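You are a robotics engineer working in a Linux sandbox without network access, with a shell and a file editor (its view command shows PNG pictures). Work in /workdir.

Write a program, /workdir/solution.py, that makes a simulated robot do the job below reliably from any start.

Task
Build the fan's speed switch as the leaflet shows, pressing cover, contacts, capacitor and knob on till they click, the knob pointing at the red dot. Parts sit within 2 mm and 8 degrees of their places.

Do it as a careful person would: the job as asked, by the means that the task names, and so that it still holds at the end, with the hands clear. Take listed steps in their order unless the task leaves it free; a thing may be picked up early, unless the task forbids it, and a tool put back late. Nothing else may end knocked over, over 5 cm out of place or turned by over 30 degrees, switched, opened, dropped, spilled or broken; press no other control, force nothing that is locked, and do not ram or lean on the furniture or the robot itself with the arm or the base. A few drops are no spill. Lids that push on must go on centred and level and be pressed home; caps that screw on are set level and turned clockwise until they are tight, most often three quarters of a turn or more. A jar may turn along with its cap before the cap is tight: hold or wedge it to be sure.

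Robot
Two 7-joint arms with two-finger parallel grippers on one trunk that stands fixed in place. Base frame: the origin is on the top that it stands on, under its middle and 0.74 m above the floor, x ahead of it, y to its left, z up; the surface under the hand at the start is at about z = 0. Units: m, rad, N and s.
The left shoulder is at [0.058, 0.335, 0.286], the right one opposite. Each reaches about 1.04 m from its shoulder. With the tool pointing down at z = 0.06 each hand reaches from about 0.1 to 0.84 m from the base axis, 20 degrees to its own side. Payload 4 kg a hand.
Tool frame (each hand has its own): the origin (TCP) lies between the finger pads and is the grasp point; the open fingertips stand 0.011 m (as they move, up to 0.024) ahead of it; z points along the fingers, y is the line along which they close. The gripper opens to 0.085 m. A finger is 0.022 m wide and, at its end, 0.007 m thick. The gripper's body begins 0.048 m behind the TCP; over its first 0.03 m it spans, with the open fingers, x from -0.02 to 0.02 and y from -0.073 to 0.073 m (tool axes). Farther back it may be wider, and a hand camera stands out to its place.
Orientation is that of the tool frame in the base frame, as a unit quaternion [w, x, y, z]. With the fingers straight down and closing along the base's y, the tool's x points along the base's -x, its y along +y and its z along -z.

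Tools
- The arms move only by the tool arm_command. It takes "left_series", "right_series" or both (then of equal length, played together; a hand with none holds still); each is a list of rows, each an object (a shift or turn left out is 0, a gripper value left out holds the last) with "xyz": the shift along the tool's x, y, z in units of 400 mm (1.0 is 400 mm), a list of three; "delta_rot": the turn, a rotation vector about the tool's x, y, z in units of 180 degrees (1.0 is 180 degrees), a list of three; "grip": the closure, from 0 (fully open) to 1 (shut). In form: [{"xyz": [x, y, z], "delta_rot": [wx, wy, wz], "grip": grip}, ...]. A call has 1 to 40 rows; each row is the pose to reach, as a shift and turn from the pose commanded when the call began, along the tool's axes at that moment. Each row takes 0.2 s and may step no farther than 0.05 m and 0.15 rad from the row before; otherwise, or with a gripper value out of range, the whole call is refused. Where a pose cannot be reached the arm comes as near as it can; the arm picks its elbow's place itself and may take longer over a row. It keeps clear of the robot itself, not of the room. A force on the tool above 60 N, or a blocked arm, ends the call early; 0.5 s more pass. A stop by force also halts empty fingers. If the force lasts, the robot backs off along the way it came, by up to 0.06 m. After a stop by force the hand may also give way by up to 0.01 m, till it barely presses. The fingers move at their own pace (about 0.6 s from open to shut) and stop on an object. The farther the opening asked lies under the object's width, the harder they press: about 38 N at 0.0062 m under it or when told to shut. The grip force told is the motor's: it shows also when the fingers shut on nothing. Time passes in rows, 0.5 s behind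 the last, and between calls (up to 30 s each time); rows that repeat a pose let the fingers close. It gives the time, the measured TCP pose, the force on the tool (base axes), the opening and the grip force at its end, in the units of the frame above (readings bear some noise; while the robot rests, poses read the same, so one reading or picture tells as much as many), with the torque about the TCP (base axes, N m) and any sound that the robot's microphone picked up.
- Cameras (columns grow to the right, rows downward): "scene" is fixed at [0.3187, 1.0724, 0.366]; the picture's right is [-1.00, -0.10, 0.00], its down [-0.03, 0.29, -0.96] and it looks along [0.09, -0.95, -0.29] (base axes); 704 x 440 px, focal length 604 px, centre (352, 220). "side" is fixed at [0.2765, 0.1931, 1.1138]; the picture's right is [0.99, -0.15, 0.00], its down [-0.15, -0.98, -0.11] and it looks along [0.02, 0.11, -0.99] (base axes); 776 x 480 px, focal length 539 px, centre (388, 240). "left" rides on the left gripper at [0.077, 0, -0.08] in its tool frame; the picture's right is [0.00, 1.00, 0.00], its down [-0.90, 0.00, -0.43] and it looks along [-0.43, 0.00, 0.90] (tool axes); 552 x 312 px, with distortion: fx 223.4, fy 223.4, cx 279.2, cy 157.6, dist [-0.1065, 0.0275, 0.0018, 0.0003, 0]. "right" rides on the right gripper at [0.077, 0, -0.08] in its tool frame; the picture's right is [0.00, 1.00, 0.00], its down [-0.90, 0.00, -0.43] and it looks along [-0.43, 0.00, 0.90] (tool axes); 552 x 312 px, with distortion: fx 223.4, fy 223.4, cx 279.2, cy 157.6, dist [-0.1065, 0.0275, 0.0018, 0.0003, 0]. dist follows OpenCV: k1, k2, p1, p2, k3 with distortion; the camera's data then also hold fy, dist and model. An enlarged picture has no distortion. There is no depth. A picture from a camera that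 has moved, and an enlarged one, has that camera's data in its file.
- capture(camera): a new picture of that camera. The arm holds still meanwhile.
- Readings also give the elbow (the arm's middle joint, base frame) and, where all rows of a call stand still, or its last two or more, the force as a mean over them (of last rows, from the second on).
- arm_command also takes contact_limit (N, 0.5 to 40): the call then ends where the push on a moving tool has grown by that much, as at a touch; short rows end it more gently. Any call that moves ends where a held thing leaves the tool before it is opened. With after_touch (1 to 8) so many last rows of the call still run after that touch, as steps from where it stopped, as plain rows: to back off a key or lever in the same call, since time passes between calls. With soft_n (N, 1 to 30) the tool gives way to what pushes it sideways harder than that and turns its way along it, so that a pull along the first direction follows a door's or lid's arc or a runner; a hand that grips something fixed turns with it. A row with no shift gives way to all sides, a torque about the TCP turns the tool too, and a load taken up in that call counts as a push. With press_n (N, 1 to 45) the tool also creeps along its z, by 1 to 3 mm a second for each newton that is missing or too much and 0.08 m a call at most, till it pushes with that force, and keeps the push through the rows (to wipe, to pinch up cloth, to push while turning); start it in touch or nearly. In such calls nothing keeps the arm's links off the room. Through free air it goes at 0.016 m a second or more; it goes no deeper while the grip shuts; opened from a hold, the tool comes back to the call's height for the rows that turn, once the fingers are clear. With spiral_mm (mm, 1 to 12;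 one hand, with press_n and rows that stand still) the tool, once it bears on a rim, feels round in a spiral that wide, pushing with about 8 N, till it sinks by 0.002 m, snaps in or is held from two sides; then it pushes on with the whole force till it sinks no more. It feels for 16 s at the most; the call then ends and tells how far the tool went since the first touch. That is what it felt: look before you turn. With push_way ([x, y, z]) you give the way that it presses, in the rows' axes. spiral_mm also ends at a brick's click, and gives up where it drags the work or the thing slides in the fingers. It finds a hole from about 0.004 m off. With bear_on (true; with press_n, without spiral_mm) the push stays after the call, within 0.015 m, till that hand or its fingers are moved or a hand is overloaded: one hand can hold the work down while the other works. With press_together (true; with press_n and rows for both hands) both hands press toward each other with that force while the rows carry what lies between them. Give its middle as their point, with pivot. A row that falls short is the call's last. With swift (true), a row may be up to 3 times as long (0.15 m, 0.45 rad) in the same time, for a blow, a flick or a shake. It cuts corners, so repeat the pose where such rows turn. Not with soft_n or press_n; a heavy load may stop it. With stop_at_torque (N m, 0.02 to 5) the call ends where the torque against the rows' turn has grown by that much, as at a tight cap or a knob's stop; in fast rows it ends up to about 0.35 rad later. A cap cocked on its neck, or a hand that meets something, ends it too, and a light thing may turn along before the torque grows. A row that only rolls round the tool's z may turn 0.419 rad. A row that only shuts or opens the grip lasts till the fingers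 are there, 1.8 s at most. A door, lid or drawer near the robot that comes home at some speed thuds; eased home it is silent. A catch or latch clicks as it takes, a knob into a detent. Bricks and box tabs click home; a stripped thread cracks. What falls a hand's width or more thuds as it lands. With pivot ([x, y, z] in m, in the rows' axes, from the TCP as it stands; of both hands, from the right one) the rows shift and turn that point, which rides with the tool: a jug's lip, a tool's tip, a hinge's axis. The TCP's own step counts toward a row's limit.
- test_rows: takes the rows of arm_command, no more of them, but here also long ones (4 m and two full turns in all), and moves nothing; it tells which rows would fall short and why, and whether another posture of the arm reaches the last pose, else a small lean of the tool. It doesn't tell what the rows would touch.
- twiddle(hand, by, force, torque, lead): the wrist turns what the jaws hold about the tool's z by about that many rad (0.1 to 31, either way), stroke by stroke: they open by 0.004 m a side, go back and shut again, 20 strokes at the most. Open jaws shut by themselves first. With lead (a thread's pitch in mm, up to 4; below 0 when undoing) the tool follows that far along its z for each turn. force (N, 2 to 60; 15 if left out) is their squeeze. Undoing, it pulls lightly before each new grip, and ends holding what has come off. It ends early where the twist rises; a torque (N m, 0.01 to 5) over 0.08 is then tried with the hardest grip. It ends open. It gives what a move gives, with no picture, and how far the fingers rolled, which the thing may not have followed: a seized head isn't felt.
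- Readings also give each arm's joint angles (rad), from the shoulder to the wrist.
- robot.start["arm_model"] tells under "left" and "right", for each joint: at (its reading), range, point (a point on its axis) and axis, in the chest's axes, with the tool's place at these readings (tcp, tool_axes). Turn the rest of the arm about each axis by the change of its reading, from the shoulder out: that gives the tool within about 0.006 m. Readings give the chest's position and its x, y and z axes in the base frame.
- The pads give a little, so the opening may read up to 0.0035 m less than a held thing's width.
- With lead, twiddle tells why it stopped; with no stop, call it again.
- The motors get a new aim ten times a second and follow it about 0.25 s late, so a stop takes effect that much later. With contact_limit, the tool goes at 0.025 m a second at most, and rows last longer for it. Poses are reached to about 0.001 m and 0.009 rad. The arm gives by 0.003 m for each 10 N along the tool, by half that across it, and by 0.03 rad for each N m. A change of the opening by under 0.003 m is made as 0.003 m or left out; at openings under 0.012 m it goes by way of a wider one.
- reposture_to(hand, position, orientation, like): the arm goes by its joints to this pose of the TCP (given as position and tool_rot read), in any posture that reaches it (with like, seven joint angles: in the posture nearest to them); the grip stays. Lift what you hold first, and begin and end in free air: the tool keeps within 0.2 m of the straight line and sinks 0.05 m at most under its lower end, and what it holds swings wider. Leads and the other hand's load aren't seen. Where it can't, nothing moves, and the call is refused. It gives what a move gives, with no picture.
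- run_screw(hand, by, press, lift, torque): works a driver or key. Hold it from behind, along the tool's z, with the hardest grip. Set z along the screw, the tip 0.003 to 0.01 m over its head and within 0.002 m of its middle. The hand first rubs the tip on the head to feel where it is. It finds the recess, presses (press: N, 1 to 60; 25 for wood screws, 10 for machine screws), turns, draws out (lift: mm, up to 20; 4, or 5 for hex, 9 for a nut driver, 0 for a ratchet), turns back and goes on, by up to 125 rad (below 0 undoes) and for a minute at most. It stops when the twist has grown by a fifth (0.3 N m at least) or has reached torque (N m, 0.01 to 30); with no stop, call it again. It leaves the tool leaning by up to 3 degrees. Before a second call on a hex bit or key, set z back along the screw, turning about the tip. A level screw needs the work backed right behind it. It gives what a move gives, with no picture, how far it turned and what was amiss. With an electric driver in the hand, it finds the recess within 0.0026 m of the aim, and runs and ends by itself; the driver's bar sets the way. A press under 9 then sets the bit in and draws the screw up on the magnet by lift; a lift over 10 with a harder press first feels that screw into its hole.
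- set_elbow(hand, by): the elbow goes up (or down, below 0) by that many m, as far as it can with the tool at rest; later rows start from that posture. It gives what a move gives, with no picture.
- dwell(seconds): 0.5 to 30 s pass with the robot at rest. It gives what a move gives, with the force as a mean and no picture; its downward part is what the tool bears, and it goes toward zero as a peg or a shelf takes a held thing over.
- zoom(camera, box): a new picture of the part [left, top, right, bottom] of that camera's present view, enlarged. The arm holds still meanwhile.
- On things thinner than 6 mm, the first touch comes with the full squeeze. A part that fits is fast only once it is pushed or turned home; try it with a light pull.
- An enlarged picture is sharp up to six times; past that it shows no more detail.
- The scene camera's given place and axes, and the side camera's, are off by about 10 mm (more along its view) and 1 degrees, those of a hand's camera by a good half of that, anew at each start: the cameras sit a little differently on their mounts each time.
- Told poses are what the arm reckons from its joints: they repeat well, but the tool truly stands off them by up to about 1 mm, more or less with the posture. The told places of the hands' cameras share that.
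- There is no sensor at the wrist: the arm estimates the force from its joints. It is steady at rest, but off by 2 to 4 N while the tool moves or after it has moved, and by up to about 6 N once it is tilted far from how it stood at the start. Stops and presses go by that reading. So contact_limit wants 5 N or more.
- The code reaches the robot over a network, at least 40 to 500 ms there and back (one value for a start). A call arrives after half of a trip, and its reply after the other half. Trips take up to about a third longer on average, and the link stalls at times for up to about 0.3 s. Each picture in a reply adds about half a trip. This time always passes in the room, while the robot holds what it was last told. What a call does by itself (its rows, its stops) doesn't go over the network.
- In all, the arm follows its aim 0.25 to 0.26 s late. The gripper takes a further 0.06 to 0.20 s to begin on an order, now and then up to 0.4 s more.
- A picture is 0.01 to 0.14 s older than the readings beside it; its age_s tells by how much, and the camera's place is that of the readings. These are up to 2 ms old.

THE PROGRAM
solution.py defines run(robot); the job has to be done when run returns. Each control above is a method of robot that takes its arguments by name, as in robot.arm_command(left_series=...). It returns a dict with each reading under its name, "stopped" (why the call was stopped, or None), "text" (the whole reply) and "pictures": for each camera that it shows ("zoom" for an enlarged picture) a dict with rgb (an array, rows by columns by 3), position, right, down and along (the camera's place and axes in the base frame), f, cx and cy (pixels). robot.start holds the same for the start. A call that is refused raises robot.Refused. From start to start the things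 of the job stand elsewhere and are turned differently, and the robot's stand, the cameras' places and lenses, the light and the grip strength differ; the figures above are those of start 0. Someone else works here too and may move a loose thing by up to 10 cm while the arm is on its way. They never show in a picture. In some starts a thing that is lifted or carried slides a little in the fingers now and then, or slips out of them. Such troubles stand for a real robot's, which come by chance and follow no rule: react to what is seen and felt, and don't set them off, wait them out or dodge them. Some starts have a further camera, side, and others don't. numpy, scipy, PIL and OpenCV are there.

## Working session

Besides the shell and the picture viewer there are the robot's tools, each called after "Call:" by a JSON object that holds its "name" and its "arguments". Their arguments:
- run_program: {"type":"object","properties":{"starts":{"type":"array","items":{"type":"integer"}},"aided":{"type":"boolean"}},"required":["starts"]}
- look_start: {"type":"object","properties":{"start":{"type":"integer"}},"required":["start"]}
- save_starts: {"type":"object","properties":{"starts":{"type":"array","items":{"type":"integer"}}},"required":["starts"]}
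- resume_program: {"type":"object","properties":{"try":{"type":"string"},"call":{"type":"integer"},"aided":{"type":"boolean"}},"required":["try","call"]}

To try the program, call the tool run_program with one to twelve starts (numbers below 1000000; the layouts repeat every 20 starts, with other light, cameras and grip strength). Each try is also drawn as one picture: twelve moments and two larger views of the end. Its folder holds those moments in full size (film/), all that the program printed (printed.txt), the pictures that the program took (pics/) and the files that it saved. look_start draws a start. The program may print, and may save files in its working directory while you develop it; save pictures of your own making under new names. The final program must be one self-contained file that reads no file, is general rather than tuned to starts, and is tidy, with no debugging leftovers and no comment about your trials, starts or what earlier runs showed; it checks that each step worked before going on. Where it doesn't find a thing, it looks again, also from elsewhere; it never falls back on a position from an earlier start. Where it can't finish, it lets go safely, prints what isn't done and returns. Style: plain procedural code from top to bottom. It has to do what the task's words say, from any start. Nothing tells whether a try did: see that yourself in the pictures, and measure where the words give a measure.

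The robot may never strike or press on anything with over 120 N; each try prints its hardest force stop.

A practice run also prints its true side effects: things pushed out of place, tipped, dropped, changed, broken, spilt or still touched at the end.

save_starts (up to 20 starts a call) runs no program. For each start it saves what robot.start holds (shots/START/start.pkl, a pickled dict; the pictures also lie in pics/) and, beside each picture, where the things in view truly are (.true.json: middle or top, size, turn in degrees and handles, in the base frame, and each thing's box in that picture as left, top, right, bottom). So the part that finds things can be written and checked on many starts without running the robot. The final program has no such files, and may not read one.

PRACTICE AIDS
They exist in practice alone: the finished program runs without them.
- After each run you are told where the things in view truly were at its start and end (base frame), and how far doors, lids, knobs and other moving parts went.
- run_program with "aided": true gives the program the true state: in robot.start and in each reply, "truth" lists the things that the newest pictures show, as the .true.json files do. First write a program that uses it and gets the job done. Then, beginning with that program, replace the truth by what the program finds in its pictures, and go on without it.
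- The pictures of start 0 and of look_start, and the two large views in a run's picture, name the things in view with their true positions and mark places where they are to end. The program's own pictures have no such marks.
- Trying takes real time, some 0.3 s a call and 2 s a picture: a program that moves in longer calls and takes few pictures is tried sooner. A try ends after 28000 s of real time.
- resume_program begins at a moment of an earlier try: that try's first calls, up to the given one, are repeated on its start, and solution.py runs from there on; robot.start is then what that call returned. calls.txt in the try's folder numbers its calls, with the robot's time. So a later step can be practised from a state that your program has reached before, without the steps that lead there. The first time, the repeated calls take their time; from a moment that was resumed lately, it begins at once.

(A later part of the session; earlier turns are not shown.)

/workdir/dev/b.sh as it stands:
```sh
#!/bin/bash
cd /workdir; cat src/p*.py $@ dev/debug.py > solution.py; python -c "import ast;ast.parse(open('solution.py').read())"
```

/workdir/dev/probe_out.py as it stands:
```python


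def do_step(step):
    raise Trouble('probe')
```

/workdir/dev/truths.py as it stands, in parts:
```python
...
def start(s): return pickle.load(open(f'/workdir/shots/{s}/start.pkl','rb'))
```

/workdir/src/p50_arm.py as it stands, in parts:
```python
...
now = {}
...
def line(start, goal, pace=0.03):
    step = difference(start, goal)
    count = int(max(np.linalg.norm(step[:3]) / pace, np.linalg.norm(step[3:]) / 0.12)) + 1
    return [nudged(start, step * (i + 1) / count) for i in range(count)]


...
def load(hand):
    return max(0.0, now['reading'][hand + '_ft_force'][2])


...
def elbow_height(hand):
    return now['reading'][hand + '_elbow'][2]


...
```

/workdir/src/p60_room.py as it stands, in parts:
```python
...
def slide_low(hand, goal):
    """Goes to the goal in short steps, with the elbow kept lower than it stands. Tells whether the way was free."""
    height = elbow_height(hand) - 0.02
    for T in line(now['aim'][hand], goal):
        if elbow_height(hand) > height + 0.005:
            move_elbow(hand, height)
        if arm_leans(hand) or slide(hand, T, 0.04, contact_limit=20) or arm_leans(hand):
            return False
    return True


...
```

Call:
{"name": "run_program", "arguments": {"starts": [581,604,19,641,617,224,600,638], "aided": true}}

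```text
start 581: the program ran to its end; ended at 107 s after 60 calls; force stops 0; side effects: none; picture: runs/057_start581/film.png
truly, at the start (base frame, m): weighted fan foot middle [0.232, -0.088, 0.025], turned -101.0 degrees; key spring middle [0.155, 0.219, 0.011], turned -88.0 degrees; red switch key middle [0.219, 0.133, 0.017], turned -88.0 degrees; key spring middle [0.156, 0.175, 0.011], turned -88.0 degrees; white switch key middle [0.217, 0.221, 0.017], turned -88.0 degrees; key spring middle [0.157, 0.131, 0.011], turned -88.0 degrees; yellow switch key middle [0.221, 0.089, 0.017], turned -88.0 degrees; key spring middle [0.159, 0.087, 0.011], turned -88.0 degrees; blue switch key middle [0.218, 0.177, 0.017], turned -88.0 degrees; latch bar middle [0.291, 0.158, 0.012], turned -88.0 degrees; contact block middle [0.168, -0.269, 0.016], turned -90.0 degrees; contact block middle [0.168, -0.325, 0.016], turned -90.0 degrees; contact block middle [0.168, -0.381, 0.016], turned -90.0 degrees; switch cover middle [0.3, -0.325, 0.014], turned -90.0 degrees; capacitor middle [0.224, -0.281, 0.019], turned -90.0 degrees; timer knob middle [0.224, -0.369, 0.013], turned -90.0 degrees
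truly, at the end (base frame, m): weighted fan foot middle [0.232, -0.088, 0.025], turned -101.0 degrees; key spring middle [0.155, 0.219, 0.011], turned -88.0 degrees; red switch key middle [0.219, 0.133, 0.017], turned -88.0 degrees; key spring middle [0.156, 0.175, 0.011], turned -88.0 degrees; white switch key middle [0.217, 0.221, 0.017], turned -88.0 degrees; key spring middle [0.157, 0.131, 0.011], turned -88.0 degrees; yellow switch key middle [0.221, 0.089, 0.017], turned -88.0 degrees; key spring middle [0.159, 0.087, 0.011], turned -88.0 degrees; blue switch key middle [0.218, 0.177, 0.017], turned -88.0 degrees; latch bar middle [0.291, 0.158, 0.012], turned -88.0 degrees; contact block middle [0.168, -0.269, 0.016], turned -90.0 degrees; contact block middle [0.168, -0.325, 0.016], turned -90.0 degrees; contact block middle [0.168, -0.381, 0.016], turned -90.0 degrees; switch cover middle [0.3, -0.325, 0.014], turned -90.0 degrees; capacitor middle [0.224, -0.281, 0.019], turned -90.0 degrees; timer knob middle [0.224, -0.369, 0.013], turned -90.0 degrees
Stopped: probe. Not done: latch bar, spring, spring, spring, spring, red key, white key, yellow key, blue key, cover, contact, contact, contact, capacitor, knob.

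start 604: the program ran to its end; ended at 75 s after 53 calls; force stops 0; side effects: none; picture: runs/057_start604/film.png
truly, at the start (base frame, m): weighted fan foot middle [0.214, -0.085, 0.025], turned -84.0 degrees; key spring middle [0.153, 0.223, 0.011], turned -86.0 degrees; red switch key middle [0.221, 0.139, 0.017], turned -86.0 degrees; key spring middle [0.156, 0.179, 0.011], turned -86.0 degrees; white switch key middle [0.215, 0.227, 0.017], turned -86.0 degrees; key spring middle [0.159, 0.135, 0.011], turned -86.0 degrees; yellow switch key middle [0.224, 0.096, 0.017], turned -86.0 degrees; key spring middle [0.162, 0.091, 0.011], turned -86.0 degrees; blue switch key middle [0.218, 0.183, 0.017], turned -86.0 degrees; latch bar middle [0.291, 0.166, 0.012], turned -86.0 degrees; contact block middle [0.173, -0.262, 0.016], turned -91.0 degrees; contact block middle [0.172, -0.318, 0.016], turned -91.0 degrees; contact block middle [0.172, -0.374, 0.016], turned -91.0 degrees; switch cover middle [0.304, -0.32, 0.014], turned -91.0 degrees; capacitor middle [0.229, -0.275, 0.019], turned -91.0 degrees; timer knob middle [0.228, -0.363, 0.013], turned -91.0 degrees
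truly, at the end (base frame, m): weighted fan foot middle [0.214, -0.085, 0.025], turned -84.0 degrees; key spring middle [0.153, 0.223, 0.011], turned -86.0 degrees; red switch key middle [0.221, 0.139, 0.017], turned -86.0 degrees; key spring middle [0.156, 0.179, 0.011], turned -86.0 degrees; white switch key middle [0.215, 0.227, 0.017], turned -86.0 degrees; key spring middle [0.159, 0.135, 0.011], turned -86.0 degrees; yellow switch key middle [0.224, 0.096, 0.017], turned -86.0 degrees; key spring middle [0.162, 0.091, 0.011], turned -86.0 degrees; blue switch key middle [0.218, 0.183, 0.017], turned -86.0 degrees; latch bar middle [0.291, 0.166, 0.012], turned -86.0 degrees; contact block middle [0.173, -0.262, 0.016], turned -91.0 degrees; contact block middle [0.172, -0.318, 0.016], turned -91.0 degrees; contact block middle [0.172, -0.374, 0.016], turned -91.0 degrees; switch cover middle [0.304, -0.32, 0.014], turned -91.0 degrees; capacitor middle [0.229, -0.275, 0.019], turned -91.0 degrees; timer knob middle [0.228, -0.363, 0.013], turned -91.0 degrees
Stopped: probe. Not done: latch bar, spring, spring, spring, spring, red key, white key, yellow key, blue key, cover, contact, contact, contact, capacitor, knob.

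start 19: the program ran to its end; ended at 108 s after 73 calls; force stops 0; side effects: none; picture: runs/057_start19/film.png
truly, at the start (base frame, m): weighted fan foot middle [0.188, 0.124, 0.025], turned -99.0 degrees; key spring middle [0.185, 0.429, 0.011], turned -90.0 degrees; red switch key middle [0.247, 0.341, 0.017], turned -90.0 degrees; key spring middle [0.185, 0.385, 0.011], turned -90.0 degrees; white switch key middle [0.247, 0.429, 0.017], turned -90.0 degrees; key spring middle [0.185, 0.341, 0.011], turned -90.0 degrees; yellow switch key middle [0.247, 0.297, 0.017], turned -90.0 degrees; key spring middle [0.185, 0.297, 0.011], turned -90.0 degrees; blue switch key middle [0.247, 0.385, 0.017], turned -90.0 degrees; latch bar middle [0.319, 0.363, 0.012], turned -90.0 degrees; contact block middle [0.167, -0.068, 0.016], turned -88.0 degrees; contact block middle [0.169, -0.124, 0.016], turned -88.0 degrees; contact block middle [0.171, -0.18, 0.016], turned -88.0 degrees; switch cover middle [0.301, -0.119, 0.014], turned -88.0 degrees; capacitor middle [0.223, -0.078, 0.019], turned -88.0 degrees; timer knob middle [0.226, -0.166, 0.013], turned -88.0 degrees
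truly, at the end (base frame, m): weighted fan foot middle [0.188, 0.124, 0.025], turned -99.0 degrees; key spring middle [0.185, 0.429, 0.011], turned -90.0 degrees; red switch key middle [0.247, 0.341, 0.017], turned -90.0 degrees; key spring middle [0.185, 0.385, 0.011], turned -90.0 degrees; white switch key middle [0.247, 0.429, 0.017], turned -90.0 degrees; key spring middle [0.185, 0.341, 0.011], turned -90.0 degrees; yellow switch key middle [0.247, 0.297, 0.017], turned -90.0 degrees; key spring middle [0.185, 0.297, 0.011], turned -90.0 degrees; blue switch key middle [0.247, 0.385, 0.017], turned -90.0 degrees; latch bar middle [0.319, 0.363, 0.012], turned -90.0 degrees; contact block middle [0.167, -0.068, 0.016], turned -88.0 degrees; contact block middle [0.169, -0.124, 0.016], turned -88.0 degrees; contact block middle [0.171, -0.18, 0.016], turned -88.0 degrees; switch cover middle [0.301, -0.119, 0.014], turned -88.0 degrees; capacitor middle [0.223, -0.078, 0.019], turned -88.0 degrees; timer knob middle [0.226, -0.166, 0.013], turned -88.0 degrees
Stopped: probe. Not done: latch bar, spring, spring, spring, spring, red key, white key, yellow key, blue key, cover, contact, contact, contact, capacitor, knob.

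start 641: the program ran to its end; ended at 50 s after 35 calls; force stops 0; side effects: none; picture: runs/057_start641/film.png
truly, at the start (base frame, m): weighted fan foot middle [0.232, -0.088, 0.025], turned -101.0 degrees; key spring middle [0.155, 0.219, 0.011], turned -88.0 degrees; red switch key middle [0.219, 0.133, 0.017], turned -88.0 degrees; key spring middle [0.156, 0.175, 0.011], turned -88.0 degrees; white switch key middle [0.217, 0.221, 0.017], turned -88.0 degrees; key spring middle [0.157, 0.131, 0.011], turned -88.0 degrees; yellow switch key middle [0.221, 0.089, 0.017], turned -88.0 degrees; key spring middle [0.159, 0.087, 0.011], turned -88.0 degrees; blue switch key middle [0.218, 0.177, 0.017], turned -88.0 degrees; latch bar middle [0.291, 0.158, 0.012], turned -88.0 degrees; contact block middle [0.168, -0.269, 0.016], turned -90.0 degrees; contact block middle [0.168, -0.325, 0.016], turned -90.0 degrees; contact block middle [0.168, -0.381, 0.016], turned -90.0 degrees; switch cover middle [0.3, -0.325, 0.014], turned -90.0 degrees; capacitor middle [0.224, -0.281, 0.019], turned -90.0 degrees; timer knob middle [0.224, -0.369, 0.013], turned -90.0 degrees
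truly, at the end (base frame, m): weighted fan foot middle [0.232, -0.088, 0.025], turned -101.0 degrees; key spring middle [0.155, 0.219, 0.011], turned -88.0 degrees; red switch key middle [0.219, 0.133, 0.017], turned -88.0 degrees; key spring middle [0.156, 0.175, 0.011], turned -88.0 degrees; white switch key middle [0.217, 0.221, 0.017], turned -88.0 degrees; key spring middle [0.157, 0.131, 0.011], turned -88.0 degrees; yellow switch key middle [0.221, 0.089, 0.017], turned -88.0 degrees; key spring middle [0.159, 0.087, 0.011], turned -88.0 degrees; blue switch key middle [0.218, 0.177, 0.017], turned -88.0 degrees; latch bar middle [0.291, 0.158, 0.012], turned -88.0 degrees; contact block middle [0.168, -0.269, 0.016], turned -90.0 degrees; contact block middle [0.168, -0.325, 0.016], turned -90.0 degrees; contact block middle [0.168, -0.381, 0.016], turned -90.0 degrees; switch cover middle [0.3, -0.325, 0.014], turned -90.0 degrees; capacitor middle [0.224, -0.281, 0.019], turned -90.0 degrees; timer knob middle [0.224, -0.369, 0.013], turned -90.0 degrees
Stopped: probe. Not done: latch bar, spring, spring, spring, spring, red key, white key, yellow key, blue key, cover, contact, contact, contact, capacitor, knob.

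start 617: the program ran to its end; ended at 70 s after 42 calls; force stops 0; side effects: none; picture: runs/057_start617/film.png
truly, at the start (base frame, m): weighted fan foot middle [0.232, -0.101, 0.025], turned -87.0 degrees; key spring middle [0.156, 0.215, 0.011], turned -88.0 degrees; red switch key middle [0.221, 0.129, 0.017], turned -88.0 degrees; key spring middle [0.157, 0.171, 0.011], turned -88.0 degrees; white switch key middle [0.218, 0.217, 0.017], turned -88.0 degrees; key spring middle [0.159, 0.127, 0.011], turned -88.0 degrees; yellow switch key middle [0.222, 0.085, 0.017], turned -88.0 degrees; key spring middle [0.161, 0.083, 0.011], turned -88.0 degrees; blue switch key middle [0.219, 0.173, 0.017], turned -88.0 degrees; latch bar middle [0.292, 0.154, 0.012], turned -88.0 degrees; contact block middle [0.168, -0.269, 0.016], turned -90.0 degrees; contact block middle [0.168, -0.325, 0.016], turned -90.0 degrees; contact block middle [0.168, -0.381, 0.016], turned -90.0 degrees; switch cover middle [0.3, -0.325, 0.014], turned -90.0 degrees; capacitor middle [0.224, -0.281, 0.019], turned -90.0 degrees; timer knob middle [0.224, -0.369, 0.013], turned -90.0 degrees
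truly, at the end (base frame, m): weighted fan foot middle [0.232, -0.101, 0.025], turned -87.0 degrees; key spring middle [0.156, 0.215, 0.011], turned -88.0 degrees; red switch key middle [0.221, 0.129, 0.017], turned -88.0 degrees; key spring middle [0.157, 0.171, 0.011], turned -88.0 degrees; white switch key middle [0.218, 0.217, 0.017], turned -88.0 degrees; key spring middle [0.159, 0.127, 0.011], turned -88.0 degrees; yellow switch key middle [0.222, 0.085, 0.017], turned -88.0 degrees; key spring middle [0.161, 0.083, 0.011], turned -88.0 degrees; blue switch key middle [0.219, 0.173, 0.017], turned -88.0 degrees; latch bar middle [0.292, 0.154, 0.012], turned -88.0 degrees; contact block middle [0.168, -0.269, 0.016], turned -90.0 degrees; contact block middle [0.168, -0.325, 0.016], turned -90.0 degrees; contact block middle [0.168, -0.381, 0.016], turned -90.0 degrees; switch cover middle [0.3, -0.325, 0.014], turned -90.0 degrees; capacitor middle [0.224, -0.281, 0.019], turned -90.0 degrees; timer knob middle [0.224, -0.369, 0.013], turned -90.0 degrees
Stopped: probe. Not done: latch bar, spring, spring, spring, spring, red key, white key, yellow key, blue key, cover, contact, contact, contact, capacitor, knob.

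start 224: the program ran to its end; ended at 70 s after 47 calls; force stops 0; side effects: none; picture: runs/057_start224/film.png
truly, at the start (base frame, m): weighted fan foot middle [0.214, -0.085, 0.025], turned -84.0 degrees; key spring middle [0.153, 0.223, 0.011], turned -86.0 degrees; red switch key middle [0.221, 0.139, 0.017], turned -86.0 degrees; key spring middle [0.156, 0.179, 0.011], turned -86.0 degrees; white switch key middle [0.215, 0.227, 0.017], turned -86.0 degrees; key spring middle [0.159, 0.135, 0.011], turned -86.0 degrees; yellow switch key middle [0.224, 0.096, 0.017], turned -86.0 degrees; key spring middle [0.162, 0.091, 0.011], turned -86.0 degrees; blue switch key middle [0.218, 0.183, 0.017], turned -86.0 degrees; latch bar middle [0.291, 0.166, 0.012], turned -86.0 degrees; contact block middle [0.173, -0.262, 0.016], turned -91.0 degrees; contact block middle [0.172, -0.318, 0.016], turned -91.0 degrees; contact block middle [0.172, -0.374, 0.016], turned -91.0 degrees; switch cover middle [0.304, -0.32, 0.014], turned -91.0 degrees; capacitor middle [0.229, -0.275, 0.019], turned -91.0 degrees; timer knob middle [0.228, -0.363, 0.013], turned -91.0 degrees
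truly, at the end (base frame, m): weighted fan foot middle [0.214, -0.085, 0.025], turned -84.0 degrees; key spring middle [0.153, 0.223, 0.011], turned -86.0 degrees; red switch key middle [0.221, 0.139, 0.017], turned -86.0 degrees; key spring middle [0.156, 0.179, 0.011], turned -86.0 degrees; white switch key middle [0.215, 0.227, 0.017], turned -86.0 degrees; key spring middle [0.159, 0.135, 0.011], turned -86.0 degrees; yellow switch key middle [0.224, 0.096, 0.017], turned -86.0 degrees; key spring middle [0.162, 0.091, 0.011], turned -86.0 degrees; blue switch key middle [0.218, 0.183, 0.017], turned -86.0 degrees; latch bar middle [0.291, 0.166, 0.012], turned -86.0 degrees; contact block middle [0.173, -0.262, 0.016], turned -91.0 degrees; contact block middle [0.172, -0.318, 0.016], turned -91.0 degrees; contact block middle [0.172, -0.374, 0.016], turned -91.0 degrees; switch cover middle [0.304, -0.32, 0.014], turned -91.0 degrees; capacitor middle [0.229, -0.275, 0.019], turned -91.0 degrees; timer knob middle [0.228, -0.363, 0.013], turned -91.0 degrees
Stopped: probe. Not done: latch bar, spring, spring, spring, spring, red key, white key, yellow key, blue key, cover, contact, contact, contact, capacitor, knob.

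start 600: the program ran to its end; ended at 62 s after 41 calls; force stops 0; side effects: none; picture: runs/057_start600/film.png
truly, at the start (base frame, m): weighted fan foot middle [0.346, 0.22, 0.025], turned -131.0 degrees; key spring middle [0.536, 0.464, 0.011], turned -118.0 degrees; red switch key middle [0.549, 0.357, 0.017], turned -118.0 degrees; key spring middle [0.515, 0.426, 0.011], turned -118.0 degrees; white switch key middle [0.59, 0.435, 0.017], turned -118.0 degrees; key spring middle [0.494, 0.387, 0.011], turned -118.0 degrees; yellow switch key middle [0.528, 0.319, 0.017], turned -118.0 degrees; key spring middle [0.473, 0.348, 0.011], turned -118.0 degrees; blue switch key middle [0.57, 0.396, 0.017], turned -118.0 degrees; latch bar middle [0.622, 0.343, 0.012], turned -118.0 degrees; contact block middle [0.211, 0.115, 0.016], turned -135.0 degrees; contact block middle [0.172, 0.076, 0.016], turned -135.0 degrees; contact block middle [0.132, 0.036, 0.016], turned -135.0 degrees; switch cover middle [0.265, -0.018, 0.014], turned -135.0 degrees; capacitor middle [0.243, 0.067, 0.019], turned -135.0 degrees; timer knob middle [0.18, 0.005, 0.013], turned -135.0 degrees
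truly, at the end (base frame, m): weighted fan foot middle [0.346, 0.22, 0.025], turned -131.0 degrees; key spring middle [0.536, 0.464, 0.011], turned -118.0 degrees; red switch key middle [0.549, 0.357, 0.017], turned -118.0 degrees; key spring middle [0.515, 0.426, 0.011], turned -118.0 degrees; white switch key middle [0.59, 0.435, 0.017], turned -118.0 degrees; key spring middle [0.494, 0.387, 0.011], turned -118.0 degrees; yellow switch key middle [0.528, 0.319, 0.017], turned -118.0 degrees; key spring middle [0.473, 0.348, 0.011], turned -118.0 degrees; blue switch key middle [0.57, 0.396, 0.017], turned -118.0 degrees; latch bar middle [0.622, 0.343, 0.012], turned -118.0 degrees; contact block middle [0.211, 0.115, 0.016], turned -135.0 degrees; contact block middle [0.172, 0.076, 0.016], turned -135.0 degrees; contact block middle [0.132, 0.036, 0.016], turned -135.0 degrees; switch cover middle [0.265, -0.018, 0.014], turned -135.0 degrees; capacitor middle [0.243, 0.067, 0.019], turned -135.0 degrees; timer knob middle [0.18, 0.005, 0.013], turned -135.0 degrees
Stopped: probe. Not done: latch bar, spring, spring, spring, spring, red key, white key, yellow key, blue key, cover, contact, contact, contact, capacitor, knob.

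start 638: the program ran to its end; ended at 45 s after 34 calls; force stops 0; side effects: none; picture: runs/057_start638/film.png
truly, at the start (base frame, m): weighted fan foot middle [0.368, -0.184, 0.025], turned -56.0 degrees; key spring middle [0.127, 0.005, 0.011], turned -44.0 degrees; red switch key middle [0.234, -0.011, 0.017], turned -44.0 degrees; key spring middle [0.159, -0.026, 0.011], turned -44.0 degrees; white switch key middle [0.17, 0.05, 0.017], turned -44.0 degrees; key spring middle [0.191, -0.056, 0.011], turned -44.0 degrees; yellow switch key middle [0.266, -0.041, 0.017], turned -44.0 degrees; key spring middle [0.223, -0.086, 0.011], turned -44.0 degrees; blue switch key middle [0.202, 0.019, 0.017], turned -44.0 degrees; latch bar middle [0.267, 0.056, 0.012], turned -44.0 degrees; contact block middle [0.447, -0.357, 0.016], turned -46.0 degrees; contact block middle [0.486, -0.397, 0.016], turned -46.0 degrees; contact block middle [0.525, -0.437, 0.016], turned -46.0 degrees; switch cover middle [0.581, -0.305, 0.014], turned -46.0 degrees; capacitor middle [0.496, -0.326, 0.019], turned -46.0 degrees; timer knob middle [0.557, -0.39, 0.013], turned -46.0 degrees
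truly, at the end (base frame, m): weighted fan foot middle [0.368, -0.184, 0.025], turned -56.0 degrees; key spring middle [0.127, 0.005, 0.011], turned -44.0 degrees; red switch key middle [0.234, -0.011, 0.017], turned -44.0 degrees; key spring middle [0.159, -0.026, 0.011], turned -44.0 degrees; white switch key middle [0.17, 0.05, 0.017], turned -44.0 degrees; key spring middle [0.191, -0.056, 0.011], turned -44.0 degrees; yellow switch key middle [0.266, -0.041, 0.017], turned -44.0 degrees; key spring middle [0.223, -0.086, 0.011], turned -44.0 degrees; blue switch key middle [0.202, 0.019, 0.017], turned -44.0 degrees; latch bar middle [0.267, 0.056, 0.012], turned -44.0 degrees; contact block middle [0.447, -0.357, 0.016], turned -46.0 degrees; contact block middle [0.486, -0.397, 0.016], turned -46.0 degrees; contact block middle [0.525, -0.437, 0.016], turned -46.0 degrees; switch cover middle [0.581, -0.305, 0.014], turned -46.0 degrees; capacitor middle [0.496, -0.326, 0.019], turned -46.0 degrees; timer knob middle [0.557, -0.39, 0.013], turned -46.0 degrees
Stopped: probe. Not done: latch bar, spring, spring, spring, spring, red key, white key, yellow key, blue key, cover, contact, contact, contact, capacitor, knob.
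```

```bash
cd /workdir && cp dev/solution_052.py solution.py; grep -c "leant\|blocked\|REFUSED" runs/057_*/trace.txt; for s in 581 604 19; do echo == $s; grep "slide_low\|draw_in\|reposture\|dip" runs/057_start$s/trace.txt | sed -E 's/ *send (.) ([a-z_]*).*el (\[[^]]*\]) ([0-9.]*).*/\1 \3/; s/.*reposture_to .*\] (\[[^]]*\]) .*/REPOSTURE \1/' | tr '\n' ';' | cut -c1-1100; echo; done
```

```text
runs/057_start19/trace.txt:0
runs/057_start224/trace.txt:0
runs/057_start581/trace.txt:0
runs/057_start600/trace.txt:0
runs/057_start604/trace.txt:2
runs/057_start617/trace.txt:0
runs/057_start638/trace.txt:0
runs/057_start641/trace.txt:0
== 581
l [0.34  0.297 0.598];l [0.349 0.336 0.592];l [0.352 0.37  0.586];l [0.346 0.397 0.587];l [0.337 0.421 0.589];l [0.33  0.446 0.587];l [0.323 0.474 0.581];l [0.303 0.492 0.589];l [0.295 0.517 0.58 ];l [0.273 0.534 0.586];l [0.25  0.552 0.589];l [0.239 0.582 0.572];r [ 0.07  -0.485  0.677];r [ 0.078 -0.481  0.678];r [ 0.088 -0.475  0.68 ];r [ 0.109 -0.484  0.674];r [ 0.113 -0.47   0.679];r [ 0.131 -0.46   0.68 ];REPOSTURE [0.0859, -0.3302, 0.706];REPOSTURE [0.084, 0.3338, 0.7059];

== 604
l [0.321 0.261 0.608];l [0.335 0.252 0.595];l [0.35  0.298 0.589];l [0.35  0.332 0.591];l [0.35  0.365 0.589];l [0.352 0.394 0.582];l [0.345 0.419 0.583];l [0.337 0.444 0.582];l [0.331 0.472 0.575];l [0.308 0.492 0.585];l [0.299 0.516 0.578];l [0.278 0.536 0.581];l [0.252 0.553 0.587];l [0.24  0.579 0.574];r [ 0.081 -0.309  0.706];REPOSTURE [0.0872, -0.328, 0.7059];REPOSTURE [0.086, 0.3332, 0.706];

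== 19
r [ 0.175 -0.097  0.617];r [ 0.144 -0.074  0.61 ];r [ 0.123 -0.066  0.608];r [ 0.109 -0.064  0.608];r [ 0.1   -0.06   0.607];r [ 0.092 -0.069  0.614];r [ 0.087 -0.072  0.617];r [ 0.082 -0.072  0.618];r [ 0.08  -0.076  0.621];r [ 0.081 -0.077  0.622];r [ 0.085 -0.079  0.623];r [ 0.089 -0.079  0.622];r [ 0.099 -0.081  0.623];r [ 0.111 -0.084  0.624];l [0.374 0.257 0.556];l [0.376 0.231 0.545];l [0.367 0.207 0.546];l [0.363 0.177 0.536];l [0.351 0.153 0.534];l [0.337 0.126 0.528];l [0.32  0.1   0.524];l [0.303 0.077 0.519];l [0.284 0.053 0.51 ];l [0.262 0.03  0.502];l [0.239 0.009 0.492];l [ 0.217 -0.01   0.478];REPOSTURE [0.085, 0.329, 0.7059];REPOSTURE [0.085, -0.3291, 0.706];
```

```bash
cd /workdir && head -8 runs/057_start604/trace.txt | cut -c1-330; echo; head -4 runs/057_start581/trace.txt | cut -c1-250; echo; head -5 runs/057_start19/trace.txt | cut -c1-250; python - <<'E'
import pickle
for n in (604,581,19):
    s=pickle.load(open('shots/%d/start.pkl'%n,'rb'))
    for h in ('left','right'): print(n,h,s[h+'_position'],s[h+'_elbow'],s[h+'_joint angles'])
E
```

```text
   set_elbow -0.020000000000000018 [0.344, 0.775, -0.661, 0.869, 0.445, 1.609, 2.307] [0.337, 0.2381, 0.589] None 1.6
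    send l slide_low 2  {'contact_limit': 20} to [527.1  23.1 287.6] err [-1.1 -0.4 -1.4] F [0.3, 1.2, -1.3] op 0.0851 el [0.321 0.261 0.608] 0.09 q7 2.234 ['the left forearm leant on something, up to 10 N'] t 3.5
    send l dip 3  {'contact_limit': 10} to [538.9  14.2 258.3] err [0.4 0.3 1.2] F [-1.0, 1.6, 0.1] op 0.0851 el [0.335 0.252 0.595] 0.09 q7 2.231 ['the left forearm leant on something, up to 14 N'] t 5.6
   set_elbow -0.020000000000000018 [0.213, 0.826, -0.909, 1.019, 0.621, 1.541, 2.126] [0.361, 0.273, 0.575] None 6.9
    send l slide_low 2  {'contact_limit': 20} to [521.4  36.8 254. ] err [-0.5 -0.4  0.1] F [-1.5, 1.2, -1.1] op 0.0851 el [0.35  0.298 0.589] 0.13 q7 2.028  t 8.8
   set_elbow -0.014000000000000012 [0.099, 0.826, -1.07, 1.155, 0.703, 1.524, 1.97] [0.3651, 0.3079, 0.575] None 9.9
    send l slide_low 2  {'contact_limit': 20} to [503.6  59.3 249.1] err [ 0.3 -0.6  0.8] F [-2.3, 1.0, 0.7] op 0.0851 el [0.35  0.332 0.591] 0.15 q7 1.906  t 11.8
   set_elbow -0.016199999999999992 [-0.003, 0.822, -1.185, 1.281, 0.749, 1.499, 1.854] [0.3639, 0.3409, 0.5769] None 12.9

   set_elbow -0.020000000000000018 [0.215, 0.806, -0.897, 0.969, 0.6, 1.59, 2.227] [0.3551, 0.2739, 0.5802] None 1.6
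    send l slide_low 2  {'contact_limit': 20} to [525.1  42.9 274.3] err [-0.4  0.1 -0.3] F [-0.4, -1.0, -0.7] op 0.0851 el [0.34  0.297 0.598] 0.12 q7 2.152  t 3.8
   set_elbow -0.01990000000000003 [0.087, 0.819, -1.105, 1.114, 0.714, 1.578, 2.065] [0.3628, 0.313, 0.5769] None 5.3
    send l slide_low 2  {'contact_limit': 20} to [507.   64.8 267.6] err [ 0.1 -0.5  0.2] F [-0.2, -2.3, -0.1] op 0.0851 el [0.349 0.336 0.592] 0.15 q7 1.995  t 7.6

   set_elbow -0.020000000000000018 [1.119, 0.717, 0.656, 1.086, -0.415, 1.461, 2.597] [0.188, -0.081, 0.6] None 2.0
    send r slide_low 2  {'contact_limit': 20} to [442.8  59.3 250.2] err [-0.   0.1  0.2] F [0.4, 1.1, 0.3] op 0.0853 el [ 0.175 -0.097  0.617] 0.08 q7 2.569  t 3.9
   set_elbow -0.02090000000000003 [1.258, 0.728, 0.953, 1.22, -0.579, 1.464, 2.695] [0.155, -0.0619, 0.5961] None 5.2
    send r slide_low 2  {'contact_limit': 20} to [433.8  32.8 246.4] err [-0.  -0.1  0.1] F [1.4, 1.6, -1.8] op 0.0853 el [ 0.144 -0.074  0.61 ] 0.13 q7 2.663  t 7.0
   set_elbow -0.013900000000000023 [1.335, 0.731, 1.11, 1.333, -0.646, 1.459, 2.73] [0.1351, -0.0551, 0.5948] None 8.1
604 left [0.5438, 0.0013, 0.2949] [0.3062, 0.2079, 0.6039] [0.482, 0.716, -0.278, 0.878, 0.182, 1.566, 2.445]
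604 right [0.3038, -0.222, 0.3128] [0.051, -0.39, 0.7019] [1.304, -0.155, 0.773, 1.943, 0.112, 1.312, 2.576]
581 left [0.5432, 0.0209, 0.2811] [0.3319, 0.2552, 0.5981] [0.293, 0.745, -0.651, 0.972, 0.424, 1.538, 2.325]
581 right [0.272, -0.2594, 0.3148] [0.0261, -0.445, 0.6888] [1.225, -0.297, 0.663, 2.023, 0.183, 1.358, 2.522]
19 left [0.389, 0.5921, 0.3046] [0.3829, 0.2841, 0.552] [0.182, 0.871, 1.848, 1.566, -0.853, 1.787, -1.578]
19 right [0.4518, 0.0857, 0.2541] [0.2379, -0.138, 0.616] [0.843, 0.668, 0.065, 1.07, -0.04, 1.405, 2.354]
```

```bash
cd /workdir && python - <<'E'
f='src/p60_room.py'
s=open(f).read()
s=s.replace("""    height = elbow_height(hand) - 0.02
    for T in line(now['aim'][hand], goal):
        if elbow_height(hand) > height + 0.005:""","""    height = elbow_height(hand) - 0.03
    for T in line(now['aim'][hand], goal, 0.025):
        if elbow_height(hand) > height + 0.005:""")
open(f,'w').write(s)
E
bash dev/b.sh dev/probe_out.py
```

```text
(no output)
```

Call:
{"name": "run_program", "arguments": {"starts": [604,19,116,617,7,438], "aided": true}}

```text
start 604: the program ran to its end; ended at 73 s after 53 calls; force stops 0; side effects: none; picture: runs/058_start604/film.png
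truly, at the start (base frame, m): weighted fan foot middle [0.214, -0.085, 0.025], turned -84.0 degrees; key spring middle [0.153, 0.223, 0.011], turned -86.0 degrees; red switch key middle [0.221, 0.139, 0.017], turned -86.0 degrees; key spring middle [0.156, 0.179, 0.011], turned -86.0 degrees; white switch key middle [0.215, 0.227, 0.017], turned -86.0 degrees; key spring middle [0.159, 0.135, 0.011], turned -86.0 degrees; yellow switch key middle [0.224, 0.096, 0.017], turned -86.0 degrees; key spring middle [0.162, 0.091, 0.011], turned -86.0 degrees; blue switch key middle [0.218, 0.183, 0.017], turned -86.0 degrees; latch bar middle [0.291, 0.166, 0.012], turned -86.0 degrees; contact block middle [0.173, -0.262, 0.016], turned -91.0 degrees; contact block middle [0.172, -0.318, 0.016], turned -91.0 degrees; contact block middle [0.172, -0.374, 0.016], turned -91.0 degrees; switch cover middle [0.304, -0.32, 0.014], turned -91.0 degrees; capacitor middle [0.229, -0.275, 0.019], turned -91.0 degrees; timer knob middle [0.228, -0.363, 0.013], turned -91.0 degrees
truly, at the end (base frame, m): weighted fan foot middle [0.214, -0.085, 0.025], turned -84.0 degrees; key spring middle [0.153, 0.223, 0.011], turned -86.0 degrees; red switch key middle [0.221, 0.139, 0.017], turned -86.0 degrees; key spring middle [0.156, 0.179, 0.011], turned -86.0 degrees; white switch key middle [0.215, 0.227, 0.017], turned -86.0 degrees; key spring middle [0.159, 0.135, 0.011], turned -86.0 degrees; yellow switch key middle [0.224, 0.096, 0.017], turned -86.0 degrees; key spring middle [0.162, 0.091, 0.011], turned -86.0 degrees; blue switch key middle [0.218, 0.183, 0.017], turned -86.0 degrees; latch bar middle [0.291, 0.166, 0.012], turned -86.0 degrees; contact block middle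 [0.173, -0.262, 0.016], turned -91.0 degrees; contact block middle [0.172, -0.318, 0.016], turned -91.0 degrees; contact block middle [0.172, -0.374, 0.016], turned -91.0 degrees; switch cover middle [0.304, -0.32, 0.014], turned -91.0 degrees; capacitor middle [0.229, -0.275, 0.019], turned -91.0 degrees; timer knob middle [0.228, -0.363, 0.013], turned -91.0 degrees
Stopped: probe. Not done: latch bar, spring, spring, spring, spring, red key, white key, yellow key, blue key, cover, contact, contact, contact, capacitor, knob.

start 19: the program ran to its end; ended at 115 s after 82 calls; force stops 0; side effects: none; picture: runs/058_start19/film.png
truly, at the start (base frame, m): weighted fan foot middle [0.188, 0.124, 0.025], turned -99.0 degrees; key spring middle [0.185, 0.429, 0.011], turned -90.0 degrees; red switch key middle [0.247, 0.341, 0.017], turned -90.0 degrees; key spring middle [0.185, 0.385, 0.011], turned -90.0 degrees; white switch key middle [0.247, 0.429, 0.017], turned -90.0 degrees; key spring middle [0.185, 0.341, 0.011], turned -90.0 degrees; yellow switch key middle [0.247, 0.297, 0.017], turned -90.0 degrees; key spring middle [0.185, 0.297, 0.011], turned -90.0 degrees; blue switch key middle [0.247, 0.385, 0.017], turned -90.0 degrees; latch bar middle [0.319, 0.363, 0.012], turned -90.0 degrees; contact block middle [0.167, -0.068, 0.016], turned -88.0 degrees; contact block middle [0.169, -0.124, 0.016], turned -88.0 degrees; contact block middle [0.171, -0.18, 0.016], turned -88.0 degrees; switch cover middle [0.301, -0.119, 0.014], turned -88.0 degrees; capacitor middle [0.223, -0.078, 0.019], turned -88.0 degrees; timer knob middle [0.226, -0.166, 0.013], turned -88.0 degrees
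truly, at the end (base frame, m): weighted fan foot middle [0.188, 0.124, 0.025], turned -99.0 degrees; key spring middle [0.185, 0.429, 0.011], turned -90.0 degrees; red switch key middle [0.247, 0.341, 0.017], turned -90.0 degrees; key spring middle [0.185, 0.385, 0.011], turned -90.0 degrees; white switch key middle [0.247, 0.429, 0.017], turned -90.0 degrees; key spring middle [0.185, 0.341, 0.011], turned -90.0 degrees; yellow switch key middle [0.247, 0.297, 0.017], turned -90.0 degrees; key spring middle [0.185, 0.297, 0.011], turned -90.0 degrees; blue switch key middle [0.247, 0.385, 0.017], turned -90.0 degrees; latch bar middle [0.319, 0.363, 0.012], turned -90.0 degrees; contact block middle [0.167, -0.068, 0.016], turned -88.0 degrees; contact block middle [0.169, -0.124, 0.016], turned -88.0 degrees; contact block middle [0.171, -0.18, 0.016], turned -88.0 degrees; switch cover middle [0.301, -0.119, 0.014], turned -88.0 degrees; capacitor middle [0.223, -0.078, 0.019], turned -88.0 degrees; timer knob middle [0.226, -0.166, 0.013], turned -88.0 degrees
Stopped: probe. Not done: latch bar, spring, spring, spring, spring, red key, white key, yellow key, blue key, cover, contact, contact, contact, capacitor, knob.

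start 116: the program ran to its end; ended at 53 s after 35 calls; force stops 0; side effects: none; picture: runs/058_start116/film.png
truly, at the start (base frame, m): weighted fan foot middle [0.385, 0.19, 0.025], turned -130.0 degrees; key spring middle [0.565, 0.451, 0.011], turned -131.0 degrees; red switch key middle [0.554, 0.344, 0.017], turned -131.0 degrees; key spring middle [0.536, 0.418, 0.011], turned -131.0 degrees; white switch key middle [0.612, 0.41, 0.017], turned -131.0 degrees; key spring middle [0.507, 0.385, 0.011], turned -131.0 degrees; yellow switch key middle [0.525, 0.311, 0.017], turned -131.0 degrees; key spring middle [0.478, 0.351, 0.011], turned -131.0 degrees; blue switch key middle [0.583, 0.377, 0.017], turned -131.0 degrees; latch bar middle [0.623, 0.313, 0.012], turned -131.0 degrees; contact block middle [0.191, 0.128, 0.016], turned -133.0 degrees; contact block middle [0.153, 0.087, 0.016], turned -133.0 degrees; contact block middle [0.115, 0.046, 0.016], turned -133.0 degrees; switch cover middle [0.25, -0.002, 0.014], turned -133.0 degrees; capacitor middle [0.224, 0.082, 0.019], turned -133.0 degrees; timer knob middle [0.164, 0.017, 0.013], turned -133.0 degrees
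truly, at the end (base frame, m): weighted fan foot middle [0.385, 0.19, 0.025], turned -130.0 degrees; key spring middle [0.565, 0.451, 0.011], turned -131.0 degrees; red switch key middle [0.554, 0.344, 0.017], turned -131.0 degrees; key spring middle [0.536, 0.418, 0.011], turned -131.0 degrees; white switch key middle [0.612, 0.41, 0.017], turned -131.0 degrees; key spring middle [0.507, 0.385, 0.011], turned -131.0 degrees; yellow switch key middle [0.525, 0.311, 0.017], turned -131.0 degrees; key spring middle [0.478, 0.351, 0.011], turned -131.0 degrees; blue switch key middle [0.583, 0.377, 0.017], turned -131.0 degrees; latch bar middle [0.623, 0.313, 0.012], turned -131.0 degrees; contact block middle [0.191, 0.128, 0.016], turned -133.0 degrees; contact block middle [0.153, 0.087, 0.016], turned -133.0 degrees; contact block middle [0.115, 0.046, 0.016], turned -133.0 degrees; switch cover middle [0.25, -0.002, 0.014], turned -133.0 degrees; capacitor middle [0.224, 0.082, 0.019], turned -133.0 degrees; timer knob middle [0.164, 0.017, 0.013], turned -133.0 degrees
Stopped: probe. Not done: latch bar, spring, spring, spring, spring, red key, white key, yellow key, blue key, cover, contact, contact, contact, capacitor, knob.

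start 617: the program ran to its end; ended at 68 s after 41 calls; force stops 0; side effects: none; picture: runs/058_start617/film.png
truly, at the start (base frame, m): weighted fan foot middle [0.232, -0.101, 0.025], turned -87.0 degrees; key spring middle [0.156, 0.215, 0.011], turned -88.0 degrees; red switch key middle [0.221, 0.129, 0.017], turned -88.0 degrees; key spring middle [0.157, 0.171, 0.011], turned -88.0 degrees; white switch key middle [0.218, 0.217, 0.017], turned -88.0 degrees; key spring middle [0.159, 0.127, 0.011], turned -88.0 degrees; yellow switch key middle [0.222, 0.085, 0.017], turned -88.0 degrees; key spring middle [0.161, 0.083, 0.011], turned -88.0 degrees; blue switch key middle [0.219, 0.173, 0.017], turned -88.0 degrees; latch bar middle [0.292, 0.154, 0.012], turned -88.0 degrees; contact block middle [0.168, -0.269, 0.016], turned -90.0 degrees; contact block middle [0.168, -0.325, 0.016], turned -90.0 degrees; contact block middle [0.168, -0.381, 0.016], turned -90.0 degrees; switch cover middle [0.3, -0.325, 0.014], turned -90.0 degrees; capacitor middle [0.224, -0.281, 0.019], turned -90.0 degrees; timer knob middle [0.224, -0.369, 0.013], turned -90.0 degrees
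truly, at the end (base frame, m): weighted fan foot middle [0.232, -0.101, 0.025], turned -87.0 degrees; key spring middle [0.156, 0.215, 0.011], turned -88.0 degrees; red switch key middle [0.221, 0.129, 0.017], turned -88.0 degrees; key spring middle [0.157, 0.171, 0.011], turned -88.0 degrees; white switch key middle [0.218, 0.217, 0.017], turned -88.0 degrees; key spring middle [0.159, 0.127, 0.011], turned -88.0 degrees; yellow switch key middle [0.222, 0.085, 0.017], turned -88.0 degrees; key spring middle [0.161, 0.083, 0.011], turned -88.0 degrees; blue switch key middle [0.219, 0.173, 0.017], turned -88.0 degrees; latch bar middle [0.292, 0.154, 0.012], turned -88.0 degrees; contact block middle [0.168, -0.269, 0.016], turned -90.0 degrees; contact block middle [0.168, -0.325, 0.016], turned -90.0 degrees; contact block middle [0.168, -0.381, 0.016], turned -90.0 degrees; switch cover middle [0.3, -0.325, 0.014], turned -90.0 degrees; capacitor middle [0.224, -0.281, 0.019], turned -90.0 degrees; timer knob middle [0.224, -0.369, 0.013], turned -90.0 degrees
Stopped: probe. Not done: latch bar, spring, spring, spring, spring, red key, white key, yellow key, blue key, cover, contact, contact, contact, capacitor, knob.

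start 7: the program ran to its end; ended at 52 s after 39 calls; force stops 0; side effects: none; picture: runs/058_start7/film.png
truly, at the start (base frame, m): weighted fan foot middle [0.398, 0.205, 0.025], turned -130.0 degrees; key spring middle [0.552, 0.479, 0.011], turned -137.0 degrees; red switch key middle [0.53, 0.374, 0.017], turned -137.0 degrees; key spring middle [0.52, 0.449, 0.011], turned -137.0 degrees; white switch key middle [0.594, 0.434, 0.017], turned -137.0 degrees; key spring middle [0.488, 0.419, 0.011], turned -137.0 degrees; yellow switch key middle [0.498, 0.344, 0.017], turned -137.0 degrees; key spring middle [0.456, 0.389, 0.011], turned -137.0 degrees; blue switch key middle [0.562, 0.404, 0.017], turned -137.0 degrees; latch bar middle [0.595, 0.337, 0.012], turned -137.0 degrees; contact block middle [0.195, 0.136, 0.016], turned -130.0 degrees; contact block middle [0.159, 0.093, 0.016], turned -130.0 degrees; contact block middle [0.123, 0.051, 0.016], turned -130.0 degrees; switch cover middle [0.26, 0.008, 0.014], turned -130.0 degrees; capacitor middle [0.23, 0.091, 0.019], turned -130.0 degrees; timer knob middle [0.173, 0.024, 0.013], turned -130.0 degrees
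truly, at the end (base frame, m): weighted fan foot middle [0.398, 0.205, 0.025], turned -130.0 degrees; key spring middle [0.552, 0.479, 0.011], turned -137.0 degrees; red switch key middle [0.53, 0.374, 0.017], turned -137.0 degrees; key spring middle [0.52, 0.449, 0.011], turned -137.0 degrees; white switch key middle [0.594, 0.434, 0.017], turned -137.0 degrees; key spring middle [0.488, 0.419, 0.011], turned -137.0 degrees; yellow switch key middle [0.498, 0.344, 0.017], turned -137.0 degrees; key spring middle [0.456, 0.389, 0.011], turned -137.0 degrees; blue switch key middle [0.562, 0.404, 0.017], turned -137.0 degrees; latch bar middle [0.595, 0.337, 0.012], turned -137.0 degrees; contact block middle [0.195, 0.136, 0.016], turned -130.0 degrees; contact block middle [0.159, 0.093, 0.016], turned -130.0 degrees; contact block middle [0.123, 0.051, 0.016], turned -130.0 degrees; switch cover middle [0.26, 0.008, 0.014], turned -130.0 degrees; capacitor middle [0.23, 0.091, 0.019], turned -130.0 degrees; timer knob middle [0.173, 0.024, 0.013], turned -130.0 degrees
Stopped: probe. Not done: latch bar, spring, spring, spring, spring, red key, white key, yellow key, blue key, cover, contact, contact, contact, capacitor, knob.

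start 438: the program ran to its end; ended at 46 s after 36 calls; force stops 0; side effects: none; picture: runs/058_start438/film.png
truly, at the start (base frame, m): weighted fan foot middle [0.368, -0.184, 0.025], turned -56.0 degrees; key spring middle [0.127, 0.005, 0.011], turned -44.0 degrees; red switch key middle [0.234, -0.011, 0.017], turned -44.0 degrees; key spring middle [0.159, -0.026, 0.011], turned -44.0 degrees; white switch key middle [0.17, 0.05, 0.017], turned -44.0 degrees; key spring middle [0.191, -0.056, 0.011], turned -44.0 degrees; yellow switch key middle [0.266, -0.041, 0.017], turned -44.0 degrees; key spring middle [0.223, -0.086, 0.011], turned -44.0 degrees; blue switch key middle [0.202, 0.019, 0.017], turned -44.0 degrees; latch bar middle [0.267, 0.056, 0.012], turned -44.0 degrees; contact block middle [0.447, -0.357, 0.016], turned -46.0 degrees; contact block middle [0.486, -0.397, 0.016], turned -46.0 degrees; contact block middle [0.525, -0.437, 0.016], turned -46.0 degrees; switch cover middle [0.581, -0.305, 0.014], turned -46.0 degrees; capacitor middle [0.496, -0.326, 0.019], turned -46.0 degrees; timer knob middle [0.557, -0.39, 0.013], turned -46.0 degrees
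truly, at the end (base frame, m): weighted fan foot middle [0.368, -0.184, 0.025], turned -56.0 degrees; key spring middle [0.127, 0.005, 0.011], turned -44.0 degrees; red switch key middle [0.234, -0.011, 0.017], turned -44.0 degrees; key spring middle [0.159, -0.026, 0.011], turned -44.0 degrees; white switch key middle [0.17, 0.05, 0.017], turned -44.0 degrees; key spring middle [0.191, -0.056, 0.011], turned -44.0 degrees; yellow switch key middle [0.266, -0.041, 0.017], turned -44.0 degrees; key spring middle [0.223, -0.086, 0.011], turned -44.0 degrees; blue switch key middle [0.202, 0.019, 0.017], turned -44.0 degrees; latch bar middle [0.267, 0.056, 0.012], turned -44.0 degrees; contact block middle [0.447, -0.357, 0.016], turned -46.0 degrees; contact block middle [0.486, -0.397, 0.016], turned -46.0 degrees; contact block middle [0.525, -0.437, 0.016], turned -46.0 degrees; switch cover middle [0.581, -0.305, 0.014], turned -46.0 degrees; capacitor middle [0.496, -0.326, 0.019], turned -46.0 degrees; timer knob middle [0.557, -0.39, 0.013], turned -46.0 degrees
Stopped: probe. Not done: latch bar, spring, spring, spring, spring, red key, white key, yellow key, blue key, cover, contact, contact, contact, capacitor, knob.
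```

```bash
cd /workdir && cp dev/solution_052.py solution.py; grep -c "leant\|blocked\|REFUSED" runs/058_*/trace.txt; for s in 604 19 116 617 7 438; do echo == $s; grep "slide_low\|draw_in\|reposture\|dip" runs/058_start$s/trace.txt | sed -E 's/ *send (.) ([a-z_]*).*el (\[[^]]*\]) ([0-9.]*).*/\1\3/; s/.*reposture_to .*/R/' | tr '\n' ';' | tr -s ' ' | sed 's/0\././g' | cut -c1-620; echo; done
```

```text
runs/058_start116/trace.txt:0
runs/058_start19/trace.txt:0
runs/058_start438/trace.txt:0
runs/058_start604/trace.txt:0
runs/058_start617/trace.txt:0
runs/058_start7/trace.txt:0
== 604
l[.337 .27 .597];l[.353 .309 .587];l[.359 .338 .582];l[.357 .365 .582];l[.353 .388 .582];l[.35 .41 .58];l[.337 .429 .587];l[.333 .45 .583];l[.329 .473 .576];l[.312 .489 .583];l[.308 .512 .573];l[.292 .528 .577];l[.272 .546 .578];l[.254 .562 .579];l[.233 .577 .58 ];r[ .083 -.307 .705];R;R;

== 19
r[ .161 -.07 .601];r[ .142 -.064 .601];r[ .124 -.051 .594];r[ .112 -.046 .593];r[ .101 -.044 .592];r[ .096 -.055 .602];r[ .091 -.061 .608];r[ .085 -.057 .605];r[ .083 -.05 .599];r[ .08 -.063 .611];r[ .083 -.056 .605];r[ .086 -.062 .609];r[ .093 -.054 .602];r[ .097 -.061 .608];r[ .114 -.055 .6 ];r[ .123 -.064 .606];l[.387 .263 .542];l[.38 .238 .543];l[.371 .215 .546];l[.374 .196 .533];l[.363 .172 .532];l[.35 .149 .532];l[.35 .127 .514];l[.338 .106 .509];l[.322 .084 .506];l[.308 .063 .497];l[.289 .043 .491];l[.27 .024 .484];l[.252 .005 .472];l[ .23 -.012 .463];R;R;

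== 116
r[ .224 -.037 .539];r[ .195 -.027 .545];r[ .177 -.009 .531];l[.087 .336 .706];

== 617
l[.083 .328 .706];r[ .334 -.132 .536];r[ .331 -.11 .522];r[ .316 -.094 .523];r[ .302 -.076 .519];r[ .284 -.059 .517];r[ .265 -.042 .514];r[ .245 -.026 .511];r[ .222 -.009 .505];r[.202 .003 .501];R;

== 7
r[ .102 -.105 .639];r[ .103 -.1 .636];r[ .105 -.097 .633];r[ .099 -.106 .64 ];r[ .101 -.102 .637];r[ .104 -.102 .637];l[.084 .326 .706];

== 438
l[.194 .059 .578];l[.175 .05 .578];l[.16 .046 .58 ];l[.141 .042 .581];r[ .085 -.324 .706];
```

```bash
cd /workdir && cat src/p*.py > dev/solution_059.py && rm -rf dev/src_059 && cp -r src dev/src_059 && bash dev/b.sh
```

```text
(no output)
```

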